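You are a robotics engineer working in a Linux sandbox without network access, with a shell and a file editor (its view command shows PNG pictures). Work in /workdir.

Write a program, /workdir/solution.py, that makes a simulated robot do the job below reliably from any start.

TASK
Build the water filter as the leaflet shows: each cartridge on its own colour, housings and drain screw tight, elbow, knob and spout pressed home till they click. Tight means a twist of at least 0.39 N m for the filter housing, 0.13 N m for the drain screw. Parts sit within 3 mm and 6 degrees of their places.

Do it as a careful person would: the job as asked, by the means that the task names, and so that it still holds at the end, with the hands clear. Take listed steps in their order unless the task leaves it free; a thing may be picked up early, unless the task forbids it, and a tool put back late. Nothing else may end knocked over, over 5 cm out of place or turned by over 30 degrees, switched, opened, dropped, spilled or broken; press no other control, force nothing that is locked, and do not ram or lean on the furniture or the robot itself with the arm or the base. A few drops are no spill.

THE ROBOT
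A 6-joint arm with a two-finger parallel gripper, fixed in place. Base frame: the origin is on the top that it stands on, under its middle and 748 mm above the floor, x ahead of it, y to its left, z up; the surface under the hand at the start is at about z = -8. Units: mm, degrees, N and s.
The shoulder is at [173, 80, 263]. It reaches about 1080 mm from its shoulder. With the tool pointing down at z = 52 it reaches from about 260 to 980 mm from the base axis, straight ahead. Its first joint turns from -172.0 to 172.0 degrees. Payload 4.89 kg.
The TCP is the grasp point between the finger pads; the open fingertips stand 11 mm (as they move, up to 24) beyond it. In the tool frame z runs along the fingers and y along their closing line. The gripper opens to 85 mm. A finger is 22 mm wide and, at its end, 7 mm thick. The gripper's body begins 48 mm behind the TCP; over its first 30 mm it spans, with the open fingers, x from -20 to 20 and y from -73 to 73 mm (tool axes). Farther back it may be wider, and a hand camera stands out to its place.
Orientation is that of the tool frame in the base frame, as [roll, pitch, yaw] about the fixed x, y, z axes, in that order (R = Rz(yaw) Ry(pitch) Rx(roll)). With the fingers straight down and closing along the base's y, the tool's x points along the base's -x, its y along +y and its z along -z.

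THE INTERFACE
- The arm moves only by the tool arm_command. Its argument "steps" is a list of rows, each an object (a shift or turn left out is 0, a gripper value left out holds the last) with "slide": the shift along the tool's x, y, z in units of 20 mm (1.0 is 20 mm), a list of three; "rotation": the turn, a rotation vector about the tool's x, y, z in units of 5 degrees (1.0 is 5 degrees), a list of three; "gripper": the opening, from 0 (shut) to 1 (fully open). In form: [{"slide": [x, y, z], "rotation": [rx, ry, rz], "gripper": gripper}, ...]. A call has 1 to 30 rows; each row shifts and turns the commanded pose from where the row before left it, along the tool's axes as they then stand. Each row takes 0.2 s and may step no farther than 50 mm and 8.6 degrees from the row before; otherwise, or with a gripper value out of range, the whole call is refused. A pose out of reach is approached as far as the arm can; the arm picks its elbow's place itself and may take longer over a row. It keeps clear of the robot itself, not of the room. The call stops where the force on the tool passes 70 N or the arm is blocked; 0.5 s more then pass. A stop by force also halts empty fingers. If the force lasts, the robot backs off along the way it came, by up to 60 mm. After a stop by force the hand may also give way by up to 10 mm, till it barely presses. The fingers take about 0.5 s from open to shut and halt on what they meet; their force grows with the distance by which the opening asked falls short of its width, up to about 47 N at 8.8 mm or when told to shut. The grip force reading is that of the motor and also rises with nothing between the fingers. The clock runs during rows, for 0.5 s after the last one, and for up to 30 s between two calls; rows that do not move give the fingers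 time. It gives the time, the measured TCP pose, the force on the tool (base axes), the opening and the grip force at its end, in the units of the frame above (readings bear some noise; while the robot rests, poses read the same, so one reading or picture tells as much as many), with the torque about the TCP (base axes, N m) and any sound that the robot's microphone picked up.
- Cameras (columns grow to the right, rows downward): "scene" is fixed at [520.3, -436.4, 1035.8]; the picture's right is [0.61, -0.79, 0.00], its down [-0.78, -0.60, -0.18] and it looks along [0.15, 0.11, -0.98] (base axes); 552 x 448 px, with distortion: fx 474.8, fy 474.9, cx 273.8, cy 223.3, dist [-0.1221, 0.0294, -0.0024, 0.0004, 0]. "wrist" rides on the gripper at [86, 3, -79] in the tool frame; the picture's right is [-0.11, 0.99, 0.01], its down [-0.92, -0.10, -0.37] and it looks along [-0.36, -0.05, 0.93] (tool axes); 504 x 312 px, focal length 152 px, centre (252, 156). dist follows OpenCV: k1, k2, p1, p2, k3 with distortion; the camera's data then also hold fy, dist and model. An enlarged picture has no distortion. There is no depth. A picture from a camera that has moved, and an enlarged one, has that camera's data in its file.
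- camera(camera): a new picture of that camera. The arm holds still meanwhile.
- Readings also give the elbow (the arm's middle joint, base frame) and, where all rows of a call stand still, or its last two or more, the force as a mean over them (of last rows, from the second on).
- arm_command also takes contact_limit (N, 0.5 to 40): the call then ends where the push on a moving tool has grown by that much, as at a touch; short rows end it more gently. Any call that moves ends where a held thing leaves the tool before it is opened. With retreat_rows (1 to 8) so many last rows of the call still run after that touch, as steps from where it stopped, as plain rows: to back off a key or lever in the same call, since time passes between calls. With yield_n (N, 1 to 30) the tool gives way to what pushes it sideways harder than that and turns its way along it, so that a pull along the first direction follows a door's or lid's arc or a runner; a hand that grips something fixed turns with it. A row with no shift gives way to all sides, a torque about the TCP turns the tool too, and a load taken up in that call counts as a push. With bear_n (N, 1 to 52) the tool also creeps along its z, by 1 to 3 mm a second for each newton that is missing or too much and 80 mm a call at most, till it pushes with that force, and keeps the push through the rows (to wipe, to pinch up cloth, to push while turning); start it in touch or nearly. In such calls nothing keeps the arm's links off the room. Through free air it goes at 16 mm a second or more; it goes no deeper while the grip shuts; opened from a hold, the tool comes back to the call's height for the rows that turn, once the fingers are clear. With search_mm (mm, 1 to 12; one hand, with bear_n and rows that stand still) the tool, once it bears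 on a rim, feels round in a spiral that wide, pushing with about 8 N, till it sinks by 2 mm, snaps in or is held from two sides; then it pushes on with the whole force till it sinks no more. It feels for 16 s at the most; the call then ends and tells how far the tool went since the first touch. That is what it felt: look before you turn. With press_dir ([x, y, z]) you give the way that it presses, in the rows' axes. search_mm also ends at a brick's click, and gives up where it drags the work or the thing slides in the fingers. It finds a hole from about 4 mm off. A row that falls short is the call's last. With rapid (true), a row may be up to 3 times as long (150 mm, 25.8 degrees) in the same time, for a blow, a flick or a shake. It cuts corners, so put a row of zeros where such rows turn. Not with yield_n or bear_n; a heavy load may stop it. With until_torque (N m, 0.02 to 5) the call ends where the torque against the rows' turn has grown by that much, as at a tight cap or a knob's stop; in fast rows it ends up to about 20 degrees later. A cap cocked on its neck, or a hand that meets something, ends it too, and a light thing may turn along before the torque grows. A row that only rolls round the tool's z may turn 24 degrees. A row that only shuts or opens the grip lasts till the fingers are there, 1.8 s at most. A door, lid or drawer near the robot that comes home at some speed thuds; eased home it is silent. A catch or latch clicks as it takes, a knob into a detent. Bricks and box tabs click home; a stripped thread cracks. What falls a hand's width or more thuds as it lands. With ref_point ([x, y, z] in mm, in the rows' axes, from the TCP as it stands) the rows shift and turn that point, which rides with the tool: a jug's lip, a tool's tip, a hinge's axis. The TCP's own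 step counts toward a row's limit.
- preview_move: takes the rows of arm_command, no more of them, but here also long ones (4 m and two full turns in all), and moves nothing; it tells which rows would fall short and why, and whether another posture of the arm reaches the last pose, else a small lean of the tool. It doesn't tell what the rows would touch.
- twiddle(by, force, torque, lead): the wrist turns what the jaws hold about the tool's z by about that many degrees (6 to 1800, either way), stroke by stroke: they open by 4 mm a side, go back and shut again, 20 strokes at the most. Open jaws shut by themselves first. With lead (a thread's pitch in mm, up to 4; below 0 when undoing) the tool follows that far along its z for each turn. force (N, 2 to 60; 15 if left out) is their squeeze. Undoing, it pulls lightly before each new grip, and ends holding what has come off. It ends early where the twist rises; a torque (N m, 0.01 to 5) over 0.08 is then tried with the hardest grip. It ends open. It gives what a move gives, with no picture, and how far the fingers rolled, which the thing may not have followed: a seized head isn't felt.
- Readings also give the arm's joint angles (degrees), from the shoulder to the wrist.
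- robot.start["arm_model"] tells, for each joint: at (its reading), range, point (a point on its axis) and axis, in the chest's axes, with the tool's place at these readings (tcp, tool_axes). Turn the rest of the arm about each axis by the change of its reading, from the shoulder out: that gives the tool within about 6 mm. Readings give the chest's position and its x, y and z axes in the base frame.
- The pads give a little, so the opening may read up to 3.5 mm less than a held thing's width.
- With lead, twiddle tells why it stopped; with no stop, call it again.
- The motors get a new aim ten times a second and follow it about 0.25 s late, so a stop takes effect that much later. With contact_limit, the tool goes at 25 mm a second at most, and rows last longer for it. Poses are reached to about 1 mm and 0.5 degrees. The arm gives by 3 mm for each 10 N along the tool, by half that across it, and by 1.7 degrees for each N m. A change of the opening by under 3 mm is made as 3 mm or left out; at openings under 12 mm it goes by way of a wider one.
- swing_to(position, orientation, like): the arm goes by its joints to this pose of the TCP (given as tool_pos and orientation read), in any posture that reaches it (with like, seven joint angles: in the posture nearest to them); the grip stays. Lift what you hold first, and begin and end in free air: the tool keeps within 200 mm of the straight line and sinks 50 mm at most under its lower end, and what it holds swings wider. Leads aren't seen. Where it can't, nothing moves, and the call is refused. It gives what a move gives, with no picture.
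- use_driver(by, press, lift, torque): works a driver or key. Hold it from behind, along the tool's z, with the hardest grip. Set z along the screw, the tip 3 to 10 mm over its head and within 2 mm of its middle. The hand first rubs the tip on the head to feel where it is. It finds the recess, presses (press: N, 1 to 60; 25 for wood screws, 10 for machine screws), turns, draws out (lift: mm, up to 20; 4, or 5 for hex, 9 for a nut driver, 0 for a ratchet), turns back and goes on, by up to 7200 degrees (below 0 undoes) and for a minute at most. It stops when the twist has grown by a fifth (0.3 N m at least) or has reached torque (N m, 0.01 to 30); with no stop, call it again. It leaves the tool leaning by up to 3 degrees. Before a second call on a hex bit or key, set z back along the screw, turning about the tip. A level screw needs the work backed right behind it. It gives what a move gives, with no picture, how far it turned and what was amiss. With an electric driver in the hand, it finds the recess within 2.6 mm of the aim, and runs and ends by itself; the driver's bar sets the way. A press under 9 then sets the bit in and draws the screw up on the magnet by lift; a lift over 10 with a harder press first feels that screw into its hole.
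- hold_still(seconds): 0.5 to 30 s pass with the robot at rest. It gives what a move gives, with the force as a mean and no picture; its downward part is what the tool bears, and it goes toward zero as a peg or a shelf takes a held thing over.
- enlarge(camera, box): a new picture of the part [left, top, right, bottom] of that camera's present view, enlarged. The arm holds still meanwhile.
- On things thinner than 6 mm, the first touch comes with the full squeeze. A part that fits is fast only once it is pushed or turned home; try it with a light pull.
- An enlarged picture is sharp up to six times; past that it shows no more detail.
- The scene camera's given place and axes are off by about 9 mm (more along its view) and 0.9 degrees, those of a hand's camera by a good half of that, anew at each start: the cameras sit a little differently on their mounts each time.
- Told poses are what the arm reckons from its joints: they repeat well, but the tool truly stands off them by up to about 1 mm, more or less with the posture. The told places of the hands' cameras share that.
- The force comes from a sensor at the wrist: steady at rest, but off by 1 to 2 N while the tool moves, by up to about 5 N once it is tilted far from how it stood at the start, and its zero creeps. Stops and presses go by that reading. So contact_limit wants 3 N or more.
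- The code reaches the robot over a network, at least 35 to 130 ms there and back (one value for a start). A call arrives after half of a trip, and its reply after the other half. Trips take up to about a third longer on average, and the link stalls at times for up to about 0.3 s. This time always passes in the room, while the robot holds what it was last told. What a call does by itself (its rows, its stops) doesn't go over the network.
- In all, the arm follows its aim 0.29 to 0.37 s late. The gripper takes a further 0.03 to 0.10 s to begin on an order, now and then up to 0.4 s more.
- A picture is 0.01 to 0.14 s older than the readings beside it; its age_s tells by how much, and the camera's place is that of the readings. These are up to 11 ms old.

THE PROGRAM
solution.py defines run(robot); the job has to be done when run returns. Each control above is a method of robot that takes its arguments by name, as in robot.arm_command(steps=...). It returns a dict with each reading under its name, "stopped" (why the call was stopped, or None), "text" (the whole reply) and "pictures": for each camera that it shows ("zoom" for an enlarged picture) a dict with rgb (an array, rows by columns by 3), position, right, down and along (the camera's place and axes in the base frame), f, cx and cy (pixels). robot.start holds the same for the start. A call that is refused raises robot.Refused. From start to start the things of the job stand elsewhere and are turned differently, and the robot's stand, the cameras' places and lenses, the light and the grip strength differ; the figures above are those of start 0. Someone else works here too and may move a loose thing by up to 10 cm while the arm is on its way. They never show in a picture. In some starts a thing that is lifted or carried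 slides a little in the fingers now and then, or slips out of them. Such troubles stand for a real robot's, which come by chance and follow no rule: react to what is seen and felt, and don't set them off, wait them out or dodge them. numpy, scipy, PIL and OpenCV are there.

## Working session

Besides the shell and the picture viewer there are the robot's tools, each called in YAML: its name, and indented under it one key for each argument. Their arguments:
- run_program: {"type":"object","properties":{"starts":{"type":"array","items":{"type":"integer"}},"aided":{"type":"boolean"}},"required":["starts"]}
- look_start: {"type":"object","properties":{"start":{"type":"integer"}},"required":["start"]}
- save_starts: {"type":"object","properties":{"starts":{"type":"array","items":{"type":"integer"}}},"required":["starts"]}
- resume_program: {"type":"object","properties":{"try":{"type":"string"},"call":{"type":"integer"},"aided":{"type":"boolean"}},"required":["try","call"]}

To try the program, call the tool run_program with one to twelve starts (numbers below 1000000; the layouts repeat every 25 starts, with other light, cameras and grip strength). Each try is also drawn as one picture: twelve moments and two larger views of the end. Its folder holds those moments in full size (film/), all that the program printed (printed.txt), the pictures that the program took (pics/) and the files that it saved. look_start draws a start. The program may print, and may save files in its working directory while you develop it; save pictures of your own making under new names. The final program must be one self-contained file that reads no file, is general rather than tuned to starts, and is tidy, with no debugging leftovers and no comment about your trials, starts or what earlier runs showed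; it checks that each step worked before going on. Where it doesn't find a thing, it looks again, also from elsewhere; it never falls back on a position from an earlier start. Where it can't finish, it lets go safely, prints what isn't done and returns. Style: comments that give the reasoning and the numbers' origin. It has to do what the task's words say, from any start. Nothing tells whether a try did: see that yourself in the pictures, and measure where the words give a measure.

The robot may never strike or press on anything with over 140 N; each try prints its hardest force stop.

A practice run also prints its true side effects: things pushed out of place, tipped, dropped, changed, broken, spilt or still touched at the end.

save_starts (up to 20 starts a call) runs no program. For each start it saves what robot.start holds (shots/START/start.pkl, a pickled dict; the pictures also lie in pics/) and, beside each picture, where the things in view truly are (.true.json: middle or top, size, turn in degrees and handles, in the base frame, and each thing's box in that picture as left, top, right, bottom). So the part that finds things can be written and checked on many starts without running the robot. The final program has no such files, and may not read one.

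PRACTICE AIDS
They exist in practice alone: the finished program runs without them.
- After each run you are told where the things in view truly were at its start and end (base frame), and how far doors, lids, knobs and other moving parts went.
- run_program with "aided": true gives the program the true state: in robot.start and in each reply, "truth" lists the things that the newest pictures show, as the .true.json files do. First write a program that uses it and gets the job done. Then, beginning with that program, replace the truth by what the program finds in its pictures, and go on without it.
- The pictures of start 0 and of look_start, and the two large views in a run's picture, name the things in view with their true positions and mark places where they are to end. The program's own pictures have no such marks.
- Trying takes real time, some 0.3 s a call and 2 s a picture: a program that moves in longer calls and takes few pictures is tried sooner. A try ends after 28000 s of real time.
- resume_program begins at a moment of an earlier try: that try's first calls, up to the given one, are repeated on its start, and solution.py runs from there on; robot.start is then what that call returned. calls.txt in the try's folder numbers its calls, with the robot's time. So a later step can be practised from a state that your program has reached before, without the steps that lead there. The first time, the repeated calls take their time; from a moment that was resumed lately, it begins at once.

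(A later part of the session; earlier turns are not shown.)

```bash
cd /workdir && cat src/f_bench.py
```

```text
# --------------------------------------------------------------------------------------------------
# The bench: what is known to stand where.
# --------------------------------------------------------------------------------------------------

# Tall parts come first, so that what they hide is allowed for when the others are sought.
KIT = [(TUBE, 3), (SPOUT, 1), (RING, 3)] + [(kind, 1) for kind in CARTRIDGES[::-1]] + [
    (HOUSING, 3), (KNOB, 1), (SCREW, 1), (ELBOW, 1)]
BENCH_RADIUS = 620.0  # how far round the base they are sought
PLAIN = 0.44  # the share of a part's outline that an overview has to show; chance edges make up some 0.4


def awkward(points):
    """How far the points are from the middle of the arm's reach."""
    return np.abs(np.linalg.norm(points[..., :2], axis=-1) - 600)


class Bench:
    def __init__(self):
        self.base = self.centre = self.rack = self.white = None
        self.scale, self.table = 1.0, 0.0
        self.boards, self.walls, self.ridge, self.discs, self.parts = [], [], [], [], []
        self.unsure = []  # the solids of a part that is being sought, where it was last seen
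        self.held = self.hold = None  # the part in the jaws, and its pose in the tool frame

    def set_up(self, base, scale, shots):
        self.base, self.centre, self.scale, self.table = base, base.p, scale, base.p[2]
        # The flat tops of the ports tell what white looks like in this light.
        self.white = colour_at(shots, np.array([self.on_base(port + 7.5 * level(angle), PORT_TOP)
                                                for port in PORTS for angle in (0, 120, 240)]))
        self.boards = find_boards(shots, self.table, self.white)
        self.place_walls(shots)

    def disc_colours(self, shots):
        """The kind of cartridge for each boss: the order in which the discs best show their tones."""
        discs = [np.array([self.on_base(at + 13.4 * level(angle), DISC_TOP) for angle in range(0, 360, 15)])
                 for at in BOSSES]
        logs = [np.log(colour_at(shots, disc, self.solids()) + 8) for disc in discs]
        return max(itertools.permutations(CARTRIDGES),
                   key=lambda kinds: sum(TONES[kind.tone](*log) for kind, log in zip(kinds, logs)))

    def on_base(self, at, height):
        return self.base @ (self.scale * (at + height * UP))

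    def seat(self, part, height):
        """The part's pose in its place on the base, with its foot at that height."""
        return Pose(self.on_base(part.at, height), self.base.R @ turn(UP * part.facing))

    def assembly(self):
        """The shape of the base with all that is on it."""
        return Shape([rod.placed(Pose(), self.scale) for rod in BASE_RODS]
                     + [rod.placed(self.base.inverse()) for part in self.parts if part.seated for rod in part.solids()])

    def move_base(self, pose):
        for part in self.parts:
            if part.seated:
                part.pose = pose @ self.base.inverse() @ part.pose
        self.base = pose

    def tops(self):
        """The flat things that a part can rest on, beside the table."""
        plate = self.base and PLATE.placed(self.base, self.scale)
        return [top for top in (plate, self.rack) if top]

    def solids(self, without=None):
        """All that can hide a part."""
        return (self.boards + self.tops()
                + [rod.placed(self.base, self.scale) for rod in BASE_RODS + BOSS_CORES if self.base]
                + [solid for part in self.parts if part is not without and part.pose for solid in part.solids()])

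    def obstacles(self, without=None):
        """All that the arm can hit: also the table, the walls, and the robot's own stand and foot."""
        return self.solids(without) + self.unsure + self.ridge + self.walls + [
            Box((-2000, -2000, -2000), (2000, 2000, self.table)), Box((-160, -160, -20), (160, 160, 0)),
            Rod((60, 0, 0), (60, 0, 350), 90)]

    def place_walls(self, shots):
        """The bench is in a corner: one wall is behind the leaflets, the other beyond its right end."""
        if self.boards:
            board = min(self.boards, key=lambda board: dist(board.middle, self.centre))
            frame = Pose(self.centre, turn(UP * heading(board.pose.x)))
            end = find_table_end(shots, frame)
            # In pictures of the room they stand at least 50 mm behind the leaflet and 12 beyond the wood.
            back = Pose(board.pose @ (board.half * (0, -1, 1)), (end or frame).R @ turn(UP * 90))
            self.walls = [Box((gap, -2000, -2000), (500, 2000, 2000), side)
                          for gap, side in ((50, back), (12, end)) if side]

    def push_walls_back(self):
        """No wall can stand nearer than where a part has been seen."""
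        skin = np.concatenate([part.pose @ part.shape.skin for part in self.parts if part.pose] + [[self.centre]])
        self.walls = [wall.placed(Pose(max(-wall.distance(skin).min(), 0) * wall.pose.x)) for wall in self.walls]

    def floor_at(self, point):
        """The height of the table or the flat top under the point."""
        under = np.r_[point[:2], self.table + 1]
        return max([self.table] + [top.middle[2] + top.half[2] for top in self.tops() if top.distance(under) < 0])

    def places(self, centre, radius):
        """Points on the table, or on what stands flat on it, where a part may be."""
        places = ground_grid(centre, radius, self.table)
        for board in self.boards:
            local = board.pose.local(places)
            places = places[(local[:, 1] < -board.half[1]) | (np.abs(local[:, 0]) > board.half[0])]
        for wall in self.walls:
            places = places[wall.distance(places) > -20]
        for top in self.tops() + self.ridge:
            places[top.distance(places + UP) < 0, 2] = top.middle[2] + top.half[2]
        return places

    def spare_poses(self, part):
        """The part's usual rests on a roomy spot within easy reach. Other work lies farther from the base."""
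        spots = ground_grid(self.centre, 290, self.table, 15)
        room = np.min([solid.distance(spots + 5 * UP) for solid in self.solids(part) + self.ridge], axis=0)
        # The base gets more room than the rest, because it grows tall.
        room = np.minimum(room, self.tops()[0].distance(spots) - 40)
        spot = spots[np.argmax(np.minimum(room, 100) - 0.3 * awkward(spots))]
        return [rest.shifted(spot - (rest @ part.shape.middle) * (1, 1, 0)) for rest in part.rests()[:2]]

    def ways_to_rest(self, part, places):
        """(rest, places) for how and where the part may be, first as it comes and then after a fall."""
        kind, scale = part.kind, self.scale
        on_table = np.c_[places[:, :2], np.full(len(places), self.table)]
        if kind is RING:
            yield Pose(), on_table + scale * RIDGE_TOP * UP
        elif kind is TUBE:
            yield Pose(), on_table + scale * RACK_TUBES[0, 2] * UP
        elif kind is SPOUT and self.rack:
            # Its hole is at one end of the rack, and it leans toward its hook there.
            ends = np.abs(self.rack.pose.local(on_table))[:, :2] - scale * RACK_SPOUT[:2]
            yield tipped(0, 4), on_table[np.hypot(*ends.T) < 14] + scale * RACK_SPOUT[2] * UP
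        for rest in part.rests():
            yield rest, places

    def can_be(self, part, pose, solids):
        taken = [other.middle for other in self.parts
                 if other is not part and other.pose and (other.kind is part.kind or not other.seated)]
        return part.has_room(pose, solids) and all(dist(pose @ part.shape.middle, spot) > 20 for spot in taken)

    def candidates(self, part, shots, places, thorough=False):
        """(merit, pose) for where the part may be: where it plainly shows as that is found, then the rest."""
        solids, finds = self.solids(part), []

        def best_finds(least):
            while finds and max(merit for merit, _ in finds) > least:
                merit, pose = max(finds, key=lambda find: find[0])
                finds[:] = [find for find in finds if dist(find[1] @ part.shape.middle, pose @ part.shape.middle) > 20]
                note('  candidate', part.kind.name, '%.2f' % merit, pose @ part.shape.middle, pose.z[2])  # DEV
                yield merit, pose

        for propped, (rest, spots) in itertools.product((False, True)[:1 + thorough], self.ways_to_rest(part, places)):
            if len(spots):
                finds += [find for find in part.search(rest, spots, shots, solids, self.white, propped)
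                          if self.can_be(part, find[1], solids)]
                yield from best_finds(PLAIN if part.kind.tone else 0.8 * PLAIN)
        yield from best_finds(0.22)

    def take_stock(self, shots):
        """Find the kit's parts round the base. Gives those that didn't show plainly."""
        doubtful = []
        for kind, count in KIT:
            finds = self.candidates(Part(kind, self.scale), shots, self.places(self.base.p, BENCH_RADIUS))
            finds = list(itertools.islice(finds, count))
            if kind is TUBE:
                finds = [(1, pose) for pose in self.find_rack([pose for _, pose in finds], shots)] or finds
            for merit, pose in finds + [(0, None)] * (count - len(finds)):
                self.parts.append(Part(kind, self.scale, pose))
                doubtful += self.parts[-1:] * int(merit < PLAIN)
            if kind is RING and len(finds) > 1:
                self.ridge = self.ridge_under([pose.p for _, pose in finds])
        return doubtful

    def find_rack(self, tubes, shots):
        """Place the rack by any two of its row of tubes, which is on its far side. Gives the row."""
        shape = Shape([TUBE.rods[0].placed(Pose(at)) for at in RACK_TUBES], self.scale)
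        slots, finds = RACK_TUBES * self.scale, []
        for (a, b), (first, second) in itertools.product(itertools.permutations(tubes, 2),
                                                         itertools.combinations(slots, 2)):
            if abs(dist(a.p, b.p) - dist(first, second)) < 6 and cross(a.p - self.base.p, b.p - a.p)[2] > 0:
                axes = turn(UP * heading(b.p - a.p))
                finds.append(fit(shape, Pose(a.p - axes @ first, axes), shots, FLAT))
        pose, share = max(finds, key=share_of, default=(None, 0))
        self.rack_merit = sorted({round(find[1], 2) for find in finds})[::-1]  # DEV
        if share < 0.25:
            return []
        self.rack = RACK.placed(pose, self.scale)
        return [Pose(pose @ slot) for slot in slots]

    def ridge_under(self, feet):
        """The ridge runs through the row of rings. It is some 23 mm wide, on a flat foot twice as wide."""
        a, b = max(itertools.combinations(feet, 2), key=lambda pair: dist(*pair))
        half = dist(a, b) / 2 + 40
        frame = Pose(np.r_[(a + b)[:2] / 2, self.table], turn(UP * heading(b - a)))
        return [Box((-half, -side, 0), (half, side, top), frame)
                for side, top in ((24, 4), (13, RIDGE_TOP * self.scale - 1))]
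```

```bash
cd /workdir && cat src/h_scout.py; cat exp/k1.py; cat exp/rp.py
```

```text
# --------------------------------------------------------------------------------------------------
# Looking round: the robot moves its camera to find the base and the parts.
# --------------------------------------------------------------------------------------------------

# Views of the whole bench as heading from the base's, distance and tilt: two of the near half and
# two of the far one. They are taken from above the leaflets, which stand 290 mm high.
OVERVIEWS = [(28, 450, 0), (9, 740, -15), (-16, 770, -20), (-22, 450, 0)]
OVERVIEW_HEIGHT = 420.0
# The share of a part's outline that a close view has to show: of one that is half hidden or mirrors
# the table, of one that is where it was, and of one that is sought, as lookalikes match a good half.
FAINT, LIKELY, CERTAIN = 0.28, 0.4, 0.57


class Scout:
    def __init__(self, robot):
        self.arm = Arm(robot)
        self.camera, self.bench = Camera(self.arm), Bench()
        self.planner = Planner(self.arm, self.camera, self.bench)

    def body(self):
        part = self.bench.held
        return self.planner.body(self.arm.opening, self.bench.hold @ part.shape.skin if part else ())

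    def keep_track(self):
        """Update where the held part is. Jaws that have shut have lost it."""
        bench = self.bench
        if bench.held:
            bench.held.pose = self.arm.pose @ bench.hold
            if self.arm.opening < 2:
                bench.held = None
                raise Trouble('it has slipped out of the jaws')
            if 'left the tool' in str(self.arm.stopped):
                raise Trouble('it is slipping')

    def roomy(self, pose):
        """Whether the hand has room there with its jaws wide open, which is how they hide the least."""
        return self.planner.least_gap(pose, self.planner.body(FULL_OPENING), Obstacles(self.bench.obstacles())) > 2

    def travel(self, goal):
        arm, bench = self.arm, self.bench
        arm.unloaded()
        way = self.planner.route(arm.pose, goal, self.body(), Obstacles(bench.obstacles(bench.held)))
        # A tight stretch is taken slowly, ready to stop at a touch.
        for tight, stretch in itertools.groupby(way, key=lambda step: step[1]):
            arm.follow([pose for pose, _ in stretch], **({'contact_limit': 12} if tight else {}))
            note('  tight', arm.pose.p) if tight else 0  # DEV
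            self.keep_track()
            if arm.stopped:
                raise Blocked(arm.stopped)
        if not bench.held and arm.opening < FULL_OPENING - 3 and self.roomy(goal):
            arm.grip(FULL_OPENING)

    def overview(self, bearing, radius, tilt):
        camera = self.camera
        # Brackets and lenses differ: at no tilt, the picture is to reach 25 degrees back toward the robot.
        edge = camera.lens.R @ (0, -camera.picture['cy'], camera.picture['f'])
        axes = tool_axes(bearing + 180, tilt + 25 - np.degrees(np.arctan2(edge[0], edge[2])))
        self.travel(self.planner.lifted(Pose(radius * level(bearing), axes), OVERVIEW_HEIGHT))
        return camera.panorama()

    def overviews(self):
        return [self.overview(heading(self.bench.base.p) + aside, radius, tilt) for aside, radius, tilt in OVERVIEWS]

    def survey(self):
        """Find the base, learn the camera's error on it, and take stock of the parts."""
        bench, camera = self.bench, self.camera
        for bearing in (-15, 25, -55, 65):
            shots = [self.overview(bearing, 520, 0)]
            base, scale, share = find_base(shots)
            if share > 0.45:
                break
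        else:
            raise Trouble('the filter base is nowhere to be seen')
        bench.base = base
        shots += self.overviews()
        base, scale, camera.correction = calibrate(base, scale, shots, camera.correction, (18, 6, 2))
        bench.set_up(base, scale, shots)
        close = self.round_base()
        base, bench.scale, camera.correction = calibrate(base, scale, shots + close, camera.correction, (9, 2, 1))
        bench.boards = [board.placed(base @ bench.base.inverse()) for board in bench.boards]
        bench.base, bench.table = base, base.p[2]
        bench.discs = bench.disc_colours(close)
        for part in bench.take_stock(shots):
            part.pose = self.find(part, shots)
        bench.push_walls_back()

    def round_base(self):
        """Close views of the base. The camera's offset shows only where the hand turns between them."""
        bench, planner = self.bench, self.planner
        points = bench.base @ Shape(BASE_RODS, bench.scale).skin
        body, obstacles = self.body(), Obstacles(bench.obstacles())
        shots = []
        for aside, tilt in ((110, 35), (180, 20), (180, -30), (260, -20)):
            axes = tool_axes(heading(bench.base.p) + aside, tilt)
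            pose = Pose(points.mean(axis=0) - axes @ (self.camera.lens.p + 280 * unit((-0.1, 0, 1))), axes)
            # The parts aren't found yet; the tallest of them stands 160 mm high.
            pose = planner.rise(pose, body, 185)[-1]
            if planner.least_gap(pose, body, obstacles) > 20 and self.arm.can_reach(pose):
                self.travel(pose)
                shots.append(self.camera.look(points, 15, 0.6))
        return shots

    def views(self, part, points, distance, pixel_size, count=2):
        """Pictures of the points from several sides, as far as the arm gets there."""
        shots = []
        for _ in range(count):
            pose = self.planner.viewpoint(points, self.body(), part, [shot.eye for shot in shots], distance)
            if pose:
                self.travel(pose)
            shots.append(self.camera.look(points, 15, pixel_size))
        return shots

    def glance(self, part, spread=RESTING, least=LIKELY):
        """Refine the part's pose from where the hand is. False if it isn't there, None if it is hidden."""
        shots = [self.camera.look(part.pose @ part.shape.skin)]
        if not self.in_view(part, shots):
            note('  hidden', part.kind.name)  # DEV
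            return None
        pose, share = self.match(part, shots, spread)
        if share > least:
            part.pose = pose
        return bool(share > least)

    def inspect(self, part):
        """Match the part more freely, and from two sides."""
        shots = self.views(part, part.pose @ part.shape.skin, 230, 0.45)
        return self.match(part, shots, LOOSE) if self.in_view(part, shots) else (part.pose, 0.0)

    def in_view(self, part, shots):
        return any(shot.share_in_view(part.shape, part.pose, self.bench.solids(part)) > 0.35 for shot in shots)

    def match(self, part, shots, spread):
        """The pose near the part's own that suits the pictures best, and the share of its outline that is there."""
        shape, solids = part.shape, self.bench.solids(part)
        pose, share = fit(shape, part.pose, shots, spread, 5.0, solids)
        # A part that has shifted, leant over or turned still has some of its lines in place, so these are tried too.
        shifts = ground_grid((0, 0), 15 if spread[0] > 1 else 2.4, 0, 1.2)
        other, rival = seek(shape, part.variants(spread == LOOSE), shifts, shots, spread, solids)
        marks = np.vstack([shape.middle, part.jutting])
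        apart = np.linalg.norm(other @ marks - pose @ marks, axis=1).max()
        if rival > share + (0.05 if apart > 4 else 0.15) and (
                part.has_room(other, solids) or not part.has_room(pose, solids)):
            note('  rival %.2f %.2f' % (share, rival), other.p - pose.p)  # DEV
            pose, share = other, rival
        if spread in (SEATED, LOOSE) if part.kind is RING else spread == LOOSE and LIKELY < share < CERTAIN:
            other, rival = part.prop_up(pose, shots[0].eye, shots, solids)
            note('    tried %.2f %.2f' % (share, rival), other.p - pose.p, angle_between(other.z, UP), part.has_room(other, solids))  # DEV
            if rival > share + (0.04 if part.kind is RING else 0.15) and part.has_room(other, solids):
                note('  propped %.2f %.2f' % (share, rival), other.p - pose.p)  # DEV
                pose, share = other, rival
        note('  match', part.kind.name, len(shots), '%.2f' % share, pose @ part.shape.middle - part.middle, '%.1f' % angle_between(pose.z, part.pose.z), _true(part, pose))  # DEV
        # A bare boss has much the outline of a ring, and a wooden edge that of a tube, but not their colours.
        red, green, _ = colour = part.colour(pose, shots, solids) / self.bench.white
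        # A bare cartridge has that of a housing, but of one that stands deeper than its thread lets it.
        homes = [self.bench.on_base(at, HOUSING.home) for at in BOSSES]
        sunk = any(dist(pose.p[:2], home[:2]) < 15 and pose.p[2] < home[2] - 3.5 for home in homes)
        genuine = {RING: green < 0.8 * red, TUBE: suits(colour, TUBE), HOUSING: not sunk}
        return pose, share * genuine.get(part.kind, True)

    def leads(self, part, overviews):
        """Poses that the part may have: its last one, then what shows round there, then all over the bench."""
        bench = self.bench

        def showing(shots, places):
            return (pose for _, pose in itertools.islice(bench.candidates(part, shots, places, thorough=True), 6))

        if part.pose:
            near = bench.places(part.middle, 170)
            yield part.pose
            if len(near) and not overviews:
                yield from showing(self.views(part, near, 330, 1.1, 3), near)
        yield from showing(overviews or self.overviews(), bench.places(bench.centre, BENCH_RADIUS))

    def find(self, part, overviews=()):
        """Look closely at lead after lead till one is certain. Gives the best pose, None if none is likely."""
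        bench, last, best = self.bench, part.pose, (None, LIKELY)
        bench.unsure = part.solids() if last else []
        if part.at is not None:
            bench.unsure += part.solids(bench.seat(part, part.kind.rest))
        try:
            for part.pose in self.leads(part, overviews):
                best = max(best, self.inspect(part), key=share_of)
                # Any round thing lends a ring much of its outline.
                if share_of(best) > CERTAIN + 0.15 * (part.kind is RING):
                    break
                bench.unsure += part.solids(best[0]) if best[0] else []
        finally:
            bench.unsure, part.pose = [], best[0] or last
        return best[0]

    def sight_base(self):
        """Measure the base anew from where the hand is. False if it had to be sought from elsewhere."""
        bench = self.bench
        shape = bench.assembly()
        solids = [solid for part in bench.parts if part.pose and not part.seated for solid in part.solids()]
        shot = self.camera.look(bench.base @ shape.skin, 15, 0.9)
        pose, share = fit(shape, bench.base, [shot], FLAT, 5.0, solids)
        if share < 0.55:
            # Turned a little, it still has some of its lines in place.
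            poses = [bench.base.turned(turn(UP * yaw)) for yaw in np.arange(-9, 10, 1.5)]
            rival = seek(shape, poses, ground_grid((0, 0), 14, 0, 2), [shot], FLAT, solids)
            # Seen end on, it fits nearly as well a few degrees off, so it counts as moved only on clear grounds.
            if share <= 0.33 or share_of(rival) > share + 0.1:
                pose, share = rival
        note('  base %.2f' % share, pose.p - bench.base.p, '%.2f' % pose.angle_to(bench.base), pose.p)  # DEV
        if share > 0.33:
            bench.move_base(pose)
            return True
        for radius, sweep in ((130, 30), (200, 180)):
            places = ground_grid(bench.base.p, radius + 100, bench.table + 50, 40)
            shots = self.views(None, places, 2 * radius + 120, 1.1)
            poses = [bench.base.turned(turn(UP * yaw)) for yaw in np.arange(-sweep, sweep, 2.5)]
            pose, share = seek(shape, poses, ground_grid((0, 0), radius, 0), shots, FLAT)
            note('  base sought %.2f' % share, pose.p - bench.base.p, '%.2f' % pose.angle_to(bench.base), pose.p)  # DEV
            if share > 0.33:
                bench.move_base(pose)
                return False
        raise Trouble('the base is nowhere to be seen')

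    def sight_seat(self, part):
        """The same, and most closely where the part is to go."""
        bench = self.bench
        if not self.sight_base():
            return False
        seat = bench.seat(part, 0)
        guide = Shape(PORT_RODS if part.kind.entry == PORT_TOP else BOSS_RODS, bench.scale)
        shot = self.camera.look(seat @ guide.skin, 8, 0.3)
        solids = [solid for solid in bench.solids() if solid.distance(seat @ guide.skin).max() > 2]
        pose, share = fit(guide, seat, [shot], (0.7, 0.7, 0.01, 0.01, 0.01, 0.01), 2.0, solids)
        note('  guide %.2f' % share, pose.p - seat.p)  # DEV
        if share > 0.3:
            bench.move_base(bench.base.shifted(pose.p - seat.p))
        return True

    def clinging(self, ring, hold):
        """The ring's pose in the tool frame, if it is seen about at that one; else None."""
        left_at, ring.pose = ring.pose, self.arm.pose @ hold
        seen = self.glance(ring, (1, 1, 1, 2, 2, 1), CERTAIN) and self.arm.pose.inverse() @ ring.pose
        ring.pose = left_at
        return seen if seen and dist(seen.p, hold.p) < 3.5 else None

    def sight_hold(self):
        """See whether the held part has slid in the jaws, and allow for it."""
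        arm, bench = self.arm, self.bench
        pose, shape = arm.pose @ bench.hold, bench.held.shape
        pads = arm.pose @ Pose((tip_length(arm.opening) - GRIP_DEPTH) * UP)
        shot = self.camera.look(pose @ shape.skin, 15)
        stayed = fit(shape, pose, [shot], np.full(6, 0.3), 1.5, frame=pads)[1]
        slid, share = fit(shape, pose, [shot], SLIPPED, 5.0, frame=pads)
        if stayed < LIKELY:
            shot = self.camera.look(pose @ shape.skin, 20 + shape.reach, 0.6)
            poses = [pose.turned(turn(angle * pads.y), pads.p) for angle in np.arange(-45, 45, 120 / shape.reach)]
            shifts = ground_grid((0, 0), 18, 0, 1.5)[:, [0, 2, 1]] @ pads.R.T
            slid, share = max((slid, share), seek(shape, poses, shifts, [shot], SLIPPED, frame=pads), key=share_of)
        # One view tells little along its sight lines, so only a shift across them counts.
        before, after = pose @ shape.skin, slid @ shape.skin
        aside = np.linalg.norm(np.cross(after - before, unit(before - shot.eye)), axis=1).max()
        note('  in hand %.2f %.2f aside %.1f' % (stayed, share, aside), arm.pose.R.T @ (slid @ shape.middle - pose @ shape.middle), turn_vector(arm.pose.R.T @ slid.R @ pose.R.T @ arm.pose.R), _true(bench.held, pose), _true(bench.held, slid))  # DEV
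        if aside > 1.2 and share > max(stayed + 0.05, 0.3):
            bench.hold = arm.pose.inverse() @ slid
        self.keep_track()


from rp import *
R=Run('076_start322'); ims=[]
for c in (74,200):
    f,a,x=R.at(c,'match'); part,shots,spread=a
    pose,share=f.match(part,shots,tuple(spread)); print(part.kind.name,share,pose@part.shape.middle,pose.z)
    for s in shots: ims.append(draw(s,[(part.shape,pose)],crop=np.vstack([pose@part.shape.skin+d for d in (-12,12)]),size=380,gain=2.2))
cv2.imwrite('tmp/m1.png',np.hstack([np.pad(i,((0,380-i.shape[0]),(0,380-i.shape[1]),(0,0))) for i in ims]))
"replay: R=Run('018_start0'); f,args,shots=R.at(call,name) rebuilds the Fitter at a logged call; draw(shot,[(shape,pose,colour)])"
import sys; sys.path+=['.','exp']
from data import *
import types,sol,builtins
from montage import montage
np.set_printoptions(precision=1,suppress=True,linewidth=200)
sol.note=lambda *a:print(*a); sol._true=lambda *a:''
class Run:
    def __init__(s,name):
        s.d=glob.glob('/workdir/runs/'+name)[0]; s.L=pickle.load(open(s.d+'/log.pkl','rb')); s.F=files(s.d); s.lens=Pose(*s.L['lens'])
        s.first=np.r_[0,np.cumsum([r*c for r,c,*_ in s.L['log']])]; s.states=s.L['states']; s.st=int(s.d.split('start')[-1].split('_')[0])
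    def shot(s,n):
        rows,cols,tp,tR,w=s.L['log'][n]; F=iter(s.F[s.first[n]:])
        sh=Shot(mosaic([[pic(next(F)) for i in range(cols)] for j in range(rows)]),carried(Pose(tp,tR),hand_spheres(w,s.lens)),s.L['cal'][3]); sh.tool=Pose(tp,tR); return sh
    def at(s,call,name=None):
        return s.build(min((x for x in s.states if name in (None,x['name'])),key=lambda x:abs(x['call']-call)))
    def build(s,x):
        f=Fitter(types.SimpleNamespace(preview_move=lambda **k:{'text':''},start=pickle.load(open('shots/%d/start.pkl'%(s.st%25),'rb')))); b=f.bench
        f.camera.lens=f.planner.lens=s.lens
        P=lambda p:p and Pose(*p); B=lambda v:v and Box(-v[2],v[2],Pose(v[0],v[1]))
        b.base,b.scale,b.table,b.white,b.walls,b.rack,b.ridge,b.boards=P(x['base']),x['scale'],x['table'],x['white'],[B(v) for v in x.get('walls',[])],B(x['rack']),[B(x['ridge'])] if x['ridge'] else [],[B(v) for v in x['boards']]
        b.centre=P(s.states[0]['base']).p
        for name,pose,at,facing,seated,fast in x['parts']:
            p=Part([k for k,_ in KIT if k.name==name][0],b.scale,P(pose)); p.at,p.facing,p.seated,p.fast=at,facing,seated,fast; b.parts.append(p)
        f.arm.pose=f.arm.aim=P(x['tool']); f.arm.q=x['q']; f.arm.opening=x['opening']
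        if x.get('held') is not None: b.held,b.hold=b.parts[x['held']],P(x['hold'])
        args=[b.parts[v] if t=='part' else P(v) if t=='pose' else [s.shot(n) for n in v] if t=='shots' else v for t,v in x['args']]
        n=iter(range(x['shot'],9999)); f.camera.look=lambda *a,**k:s.shot(next(n))
        return f,args,x
def draw(shot,items,solids=(),size=620,crop=None,gain=1.3):
    im=np.clip(shot.rgb[...,::-1]*gain,0,255).astype('u1'); lo=np.zeros(2)
    if crop is not None:
        px=shot.project(crop); lo=np.clip(px.min(0)-25,0,None).astype(int); hi=(px.max(0)+25).astype(int); im=im[lo[1]:hi[1],lo[0]:hi[0]]
    k=size/max(im.shape); im=cv2.resize(im,None,fx=k,fy=k,interpolation=cv2.INTER_CUBIC)
    for (shape,pose),c in zip(items,[(0,255,0),(255,0,255),(0,255,255),(255,255,0)]*9):
        for u in (shot.project(shot.outline(shape,pose,7*shot.pixel_size(pose@shape.middle)/k,solids)[0])-lo+0.5)*k-0.5: cv2.circle(im,tuple((u*16).astype(int)),12,c,-1,cv2.LINE_AA,4)
    return im
```

```bash
cd /workdir && sed -n 1,300p src/i_job.py
```

```text
# --------------------------------------------------------------------------------------------------
# The job.
# --------------------------------------------------------------------------------------------------

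# The leaflet's steps 6 to 8: each fitting, its port, and its heading on the base.
FITTINGS = [(SCREW, PORTS[1], 0), (ELBOW, PORTS[0], 180), (KNOB, PORTS[2], 0), (SPOUT, PORTS[3], -90)]
# For each thread its pitch, and the twist to leave it at: well over the 0.39 and 0.13 N m asked.
THREADS = {HOUSING: (3.0, 0.5), SCREW: (1.75, 0.26)}
PUSH_FITS = (ELBOW, KNOB, SPOUT)


@contextlib.contextmanager
def blaming(part, tool):
    """If the hand gets blocked meanwhile, the part is next gripped another way than at that pose of the tool."""
    try:
        yield
    except Blocked:
        part.failed_grasps.append(tool)
        raise


class Fitter(Scout):
    """Takes the parts to the base one by one and makes them fast."""

    def come_down(self, way):
        """Follow the way to its last pose, slowly enough to stop at a touch."""
        arm, goal = self.arm, way[-1]
        arm.unloaded()
        if arm.follow(way[:-1] + [goal.shifted(8 * unit(way[-2].p - goal.p))], contact_limit=8):
            arm.trim()
            arm.follow([goal], step=3, contact_limit=6)
        if arm.stopped and dist(arm.pose.p, goal.p) > 3:
            raise Blocked('something is in the way')

    def reach_for(self, part, tool, opening):
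        """Bring the hand to a pose at the part, following the part if it is a little off."""
        planner, planned = self.planner, part.pose
        way = planner.way_out(tool, opening, Obstacles(self.bench.obstacles()), planner.hover(part, planned))[1]
        if not self.roomy(way[-1]):
            self.arm.grip(min(opening, self.arm.opening))
        with blaming(part, tool):
            self.travel(way[-1])
        # Where it lies, the spout mirrors the table and hardly shows.
        least = FAINT if part.kind is SPOUT and planned.z[2] < 0.9 else LIKELY
        if (self.sight_base() if part.seated else self.glance(part, least=least)) is False:
            raise Trouble('it is not where it was')
        if part.seated and part.kind in (SCREW, ELBOW, KNOB):
            self.glance(part, (1, 1, 0.3, 0.1, 0.1, 3))
        motion = part.pose @ planned.inverse()
        if abs(planned.z[2]) > 0.9 and part.kind.period < 360:
            motion = Pose(part.middle - planned @ part.shape.middle)
        if dist(motion @ tool.p, tool.p) > 6:
            raise Trouble('it has shifted')
        self.arm.grip(opening)
        with blaming(part, tool):
            self.come_down([motion @ pose for pose in way[::-1]])

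    def take_hold(self, part, grasp):
        """Grip the part, and see how it sits in the jaws."""
        arm, bench, kind = self.arm, self.bench, part.kind
        flip = part.pose.inverse() @ grasp.tool @ grasp.hold
        self.reach_for(part, grasp.tool, grasp.opening)
        if kind is RING:
            # The tips have to come within 2 mm of its underside, about as closely as their height is known.
            # So they go deeper after a miss, and on a flat top, where a miss would jam them, till they touch.
            deeper = 5 if part.middle[2] < bench.floor_at(part.middle) + 4 else 1.2 * len(part.failed_grasps)
            if deeper:
                arm.shift(-deeper * UP, step=1, contact_limit=3)
        arm.grip(0)
        note('  gripped', arm.opening, '%.1f' % grasp.width, arm.force, arm.squeeze)  # DEV
        part.pose = part.pose @ flip
        # Level jaws don't tilt what stands straight, nor a round part that lies flat.
        steep = abs(part.pose.z[2])
        lean = 0.7 if steep > 0.999 and kind is not SPOUT or steep < 0.04 and kind.period < 360 else 3
        slide = 0.8 if part.seated else 3
        # The pads give by up to 3.5 mm. While the part still rests on something its height is
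        # known, so one view places it.
        if arm.stopped or abs(arm.opening - grasp.width) > 3.5 or (
                self.glance(part, (slide, slide, 0.4, lean, lean, 8), FAINT) is False and not part.seated):
            part.failed_grasps.append(grasp.tool)
            arm.grip(grasp.width + 6)
            raise Trouble('the jaws missed it')
        bench.held, bench.hold, part.tamps = part, arm.pose.inverse() @ part.pose, 0

    def lift(self, by):
        """Lift the held part free. No part weighs over 2 N, so a harder pull means that it is caught."""
        arm, part, start = self.arm, self.bench.held, self.arm.pose
        goal, limit = arm.aim.shifted(by * UP), 6 if self.has_entered(part) else 12
        # The grip may have pressed the part down, and the end of that push stops the arm too.
        if not arm.follow([goal], contact_limit=limit):
            self.keep_track()
            arm.follow([goal], contact_limit=limit)
        self.keep_track()
        # The rack is loose and weighs only 4 N, but it hangs far to one side.
        laden = (part.kind in (TUBE, SPOUT) and arm.force[2] < arm.zero - 2.2
                 and dist(arm.torque, arm.zero_torque) > 0.14)
        note('  weight %.1f %.2f' % (arm.zero - arm.force[2], dist(arm.torque, arm.zero_torque)))  # DEV
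        if laden:
            arm.follow([start], step=3, contact_limit=12)
        if laden or arm.stopped and dist(arm.pose.p, start.p) < by - LIFT / 2:
            note('  lift', arm.pose.p - start.p, arm.force, arm.stopped)  # DEV
            part.stuck = part.kind in THREADS and self.has_entered(part)
            part.failed_grasps.append(start)
            arm.bear(1)
            self.keep_track()
            self.bench.held = None
            raise Trouble("it doesn't come up")

    def carry(self, *poses, **options):
        """Move the held part straight through the poses. False if that was stopped."""
        done = self.arm.follow([pose @ self.bench.hold.inverse() for pose in poses], **options)
        self.keep_track()
        return done

    def insert(self, part, goal):
        """Carry the held part over its seat and lower it into it, to the goal pose."""
        arm, bench, planner = self.arm, self.bench, self.planner
        on_base, depth = bench.base.inverse() @ goal, part.scale * (part.kind.entry - part.kind.rest)
        for _ in range(4):
            above = (bench.base @ on_base).shifted((depth + LIFT) * UP) @ bench.hold.inverse()
            self.travel(above)
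            self.sight_hold()
            if not self.sight_seat(part):
                continue
            goal = bench.base @ on_base
            tool = goal @ bench.hold.inverse()
            if planner.least_gap(tool, planner.body(arm.opening + RELEASE), Obstacles(bench.obstacles(part))) < -2.5:
                raise Trouble('held like this, it leaves the hand no room')
            if dist(tool.p[:2], above.p[:2]) < 10 and tool.angle_to(above) < 5:
                if self.lower(part, goal, depth):
                    return
                self.withdraw(part)
        raise Trouble("it won't go into its seat")

    def withdraw(self, part):
        """Lift the held part straight out of its seat; moved aside any sooner, it would drag the base along."""
        self.lift(self.bench.seat(part, part.kind.entry).p[2] + LIFT - part.pose.p[2])
        # Where it has jammed on the part under it, that may have come up with it.
        if part.under and not self.locate(part.under):
            raise Trouble('the part under it has come out')

    def lower(self, part, goal, depth):
        """Lower the held part to the goal, feeling for the way where it catches. False if it stays caught."""
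        arm, kind = self.arm, part.kind
        # A push fit stops short: at a knock it would click home, whichever way it faces.
        end = 1 if kind in PUSH_FITS else -kind.slack - 1
        # A housing that rests on the rim of its boss sinks when it is let go, or when it is turned.
        near_enough = kind.slack * (2 if kind is HOUSING else 1)

        def left():
            self.keep_track()
            return part.pose.p[2] - goal.p[2]

        for height in (12, 7, 3):
            arm.trim()
            if not self.carry(goal.shifted((depth + height) * UP), contact_limit=6):
                break
        note('  over', part.pose.p - goal.p, arm.zero)  # DEV
        for _ in range(3):
            # At 10 mm/s the arm's lag adds only some 10 N to a touch; down a tube it may go faster.
            for height, step in [(depth - 5, 2), (12, 5)] * int(depth > 20) + [(end, 2)]:
                if height < left() and not arm.shift((height - left()) * UP, step=step, contact_limit=4):
                    break
            caught = left()
            note('  down', part.pose.p - goal.p, arm.force, arm.stopped and arm.stopped[:40])  # DEV
            if caught < 2.5 or kind is RING:
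                break
            if kind not in PUSH_FITS:
                arm.bear(7)
                arm.bear(1)
                note('  searched', part.pose.p - goal.p, arm.force)  # DEV
            if left() < near_enough or left() > caught - 2 and not self.feel_round():
                break
        return left() < near_enough

    def feel_round(self):
        """Slide the held part in widening circles over the edge that it has caught on. True if it sinks."""
        arm, caught = self.arm, self.arm.pose.p[2]
        # Only the arm's spring pushes, with 13 N, so the part can't shoot home when it slips in.
        low = arm.aim.shifted((caught - arm.aim.p[2] - 4) * UP)
        for offset in np.concatenate([1.5 * ring * spokes(4 * ring + 1) for ring in range(5)]):
            arm.follow([low.shifted(offset)], step=2)
            if arm.pose.p[2] < caught - 2:
                break
        note('    wriggled', offset, arm.pose.p - low.p, arm.force)  # DEV
        arm.shift((arm.pose.p - arm.aim.p) * UP)
        return arm.pose.p[2] < caught - 1.5

    def set_down(self, goal):
        """Carry the held part to a pose on the table and lower it till it touches."""
        part = self.bench.held
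        self.travel(goal.shifted(LIFT * UP) @ self.bench.hold.inverse())
        self.sight_hold()
        self.arm.trim()
        self.carry(goal.shifted(10 * UP), goal.shifted(-8 * UP), step=2, contact_limit=4)
        part.pose = part.pose.shifted((goal.p - part.pose.p) * UP)

    def let_go(self, part, opening):
        """Open the jaws that far and take the hand up and away from the part."""
        arm, planner = self.arm, self.planner
        held, width = self.bench.held, arm.opening
        arm.grip(min(opening, FULL_OPENING))
        arm.unloaded()
        self.bench.held = None
        if held and held.kind is RING:
            self.shed(held, (arm.opening - width) / 2)
        height = planner.hover(part, part.pose) if part.pose else CLUTTER
        cost, way = planner.way_out(arm.pose, opening, Obstacles(self.bench.obstacles()), height)
        note('  slow way out') if cost == np.inf else 0  # DEV
        way = way[1:] + ([FULL_OPENING] if self.roomy(way[-1]) else [])
        arm.follow(way, **({'contact_limit': 12} if cost == np.inf else {}))

    def shed(self, ring, stroke):
        """See that the ring has left the jaws, each of which has just opened by that stroke.

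        The pinch may have wedged it on the inner pad's corners, so firmly that wiping it off would
        push the base away. It creeps off them in a minute or two, and is kept over its place till then.
        """
        arm, hold = self.arm, self.bench.hold
        stroke = stroke * np.sign(hold.p[1]) * EY
        # From this high, a ring that has come along is told from one that has stayed.
        arm.shift(8 * UP)
        over, hold = arm.aim @ Pose(-stroke), hold.shifted(stroke)
        for _ in range(40):
            hold = self.clinging(ring, hold)
            if not hold:
                break
            arm.follow([over])
            arm.wait(10)

    def transfer(self, part, move):
        """Make one move with the part, into its seat or aside."""
        note('  plan az %.0f tilt %.0f -> az %.0f tilt %.0f cost %.0f %.0f' % (heading(move.grasp.tool.y) + 90, np.degrees(np.arcsin(move.grasp.tool.x[2])), heading((move.goal @ move.grasp.hold.inverse()).y) + 90, np.degrees(np.arcsin((move.goal @ move.grasp.hold.inverse()).x[2])), move.grasp.cost, move.cost), move.goal.p)  # DEV
        self.take_hold(part, move.grasp)
        if part.kind is SPOUT and part.pose.z[2] > 0.98:
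            # It leans in its hole; drawn out askew, it would wedge there and take the rack along.
            self.arm.unloaded()
            self.carry(part.pose.turned(swing_onto(part.pose.z, UP)))
        if self.has_entered(part):
            self.withdraw(part)
        else:
            self.lift(LIFT)
        with blaming(part, move.grasp.tool):
            if self.over_seat(part, move.goal):
                self.insert(part, move.goal)
            else:
                self.set_down(move.goal)
        self.let_go(part, self.arm.opening + RELEASE)

    def nudge(self, part):
        """Push a part out of a spot where the jaws can't get round it."""
        arm = self.arm
        tool, push = self.planner.nudge(part)
        self.reach_for(part, tool, 0)
        start = arm.pose
        arm.shift(push, contact_limit=5)
        # The tips come down some 7 mm short of it.
        part.pose = part.pose.shifted(max(dist(arm.pose.p, start.p) - 7, 0) * unit(push))
        arm.shift(-5 * unit(push))
        self.let_go(part, 0)

    def over_seat(self, part, pose, within=10):
        return part.at is not None and pose is not None and dist(pose.p[:2], self.bench.seat(part, 0).p[:2]) < within

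    def has_entered(self, part):
        return self.over_seat(part, part.pose, 30) and part.pose.p[2] < self.bench.seat(part, part.kind.entry).p[2] + 5

    def locate(self, part):
        """See where the part is, and whether that is in its seat and the right way round."""
        bench, kind = self.bench, part.kind

        def settle():
            height = kind.home if part.fast or kind is RING else kind.rest
            # Till it has clicked, the weight of its hook makes the spout lean as far as its port allows.
            lean = 2.7 * (kind is SPOUT and not part.fast)
            part.pose = Pose(bench.on_base(part.at, height), turn(UP * heading(part.pose.x))) @ tipped(0, lean)

        expected = self.over_seat(part, part.pose, 30) and abs(part.pose.z[2]) > 0.8
        # Once in its seat a part can't get aside without rising, so a few mm that way are the base's error.
        play = 7 if part.seated else 3
        if expected:
            settle()
        # From one side, a ring that hangs askew differs little from one that lies flat and shows all its outline.
        if not (expected and self.glance(part, SEATED, 0.85 if kind is RING else LIKELY) and self.sits(part)):
            if expected:
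                # Work on the part may have dragged the base.
                self.sight_base()
                settle()
            if part.fast or part.stuck:
                part.pose = max((part.pose, LIKELY), self.inspect(part), key=share_of)[0]
            else:
                part.seated = False
                if not self.find(part):
                    raise Trouble('it is nowhere to be seen')
                bench.push_walls_back()
                if self.over_seat(part, part.pose, 15) and not self.sits(part):
                    # Seen end on, the base's heading comes out up to 3 degrees off, so this side has its say too.
                    self.sight_base()
        part.seated = part.fast or part.stuck or part.at is not None and self.sits(part, play)
        if part.seated:
```

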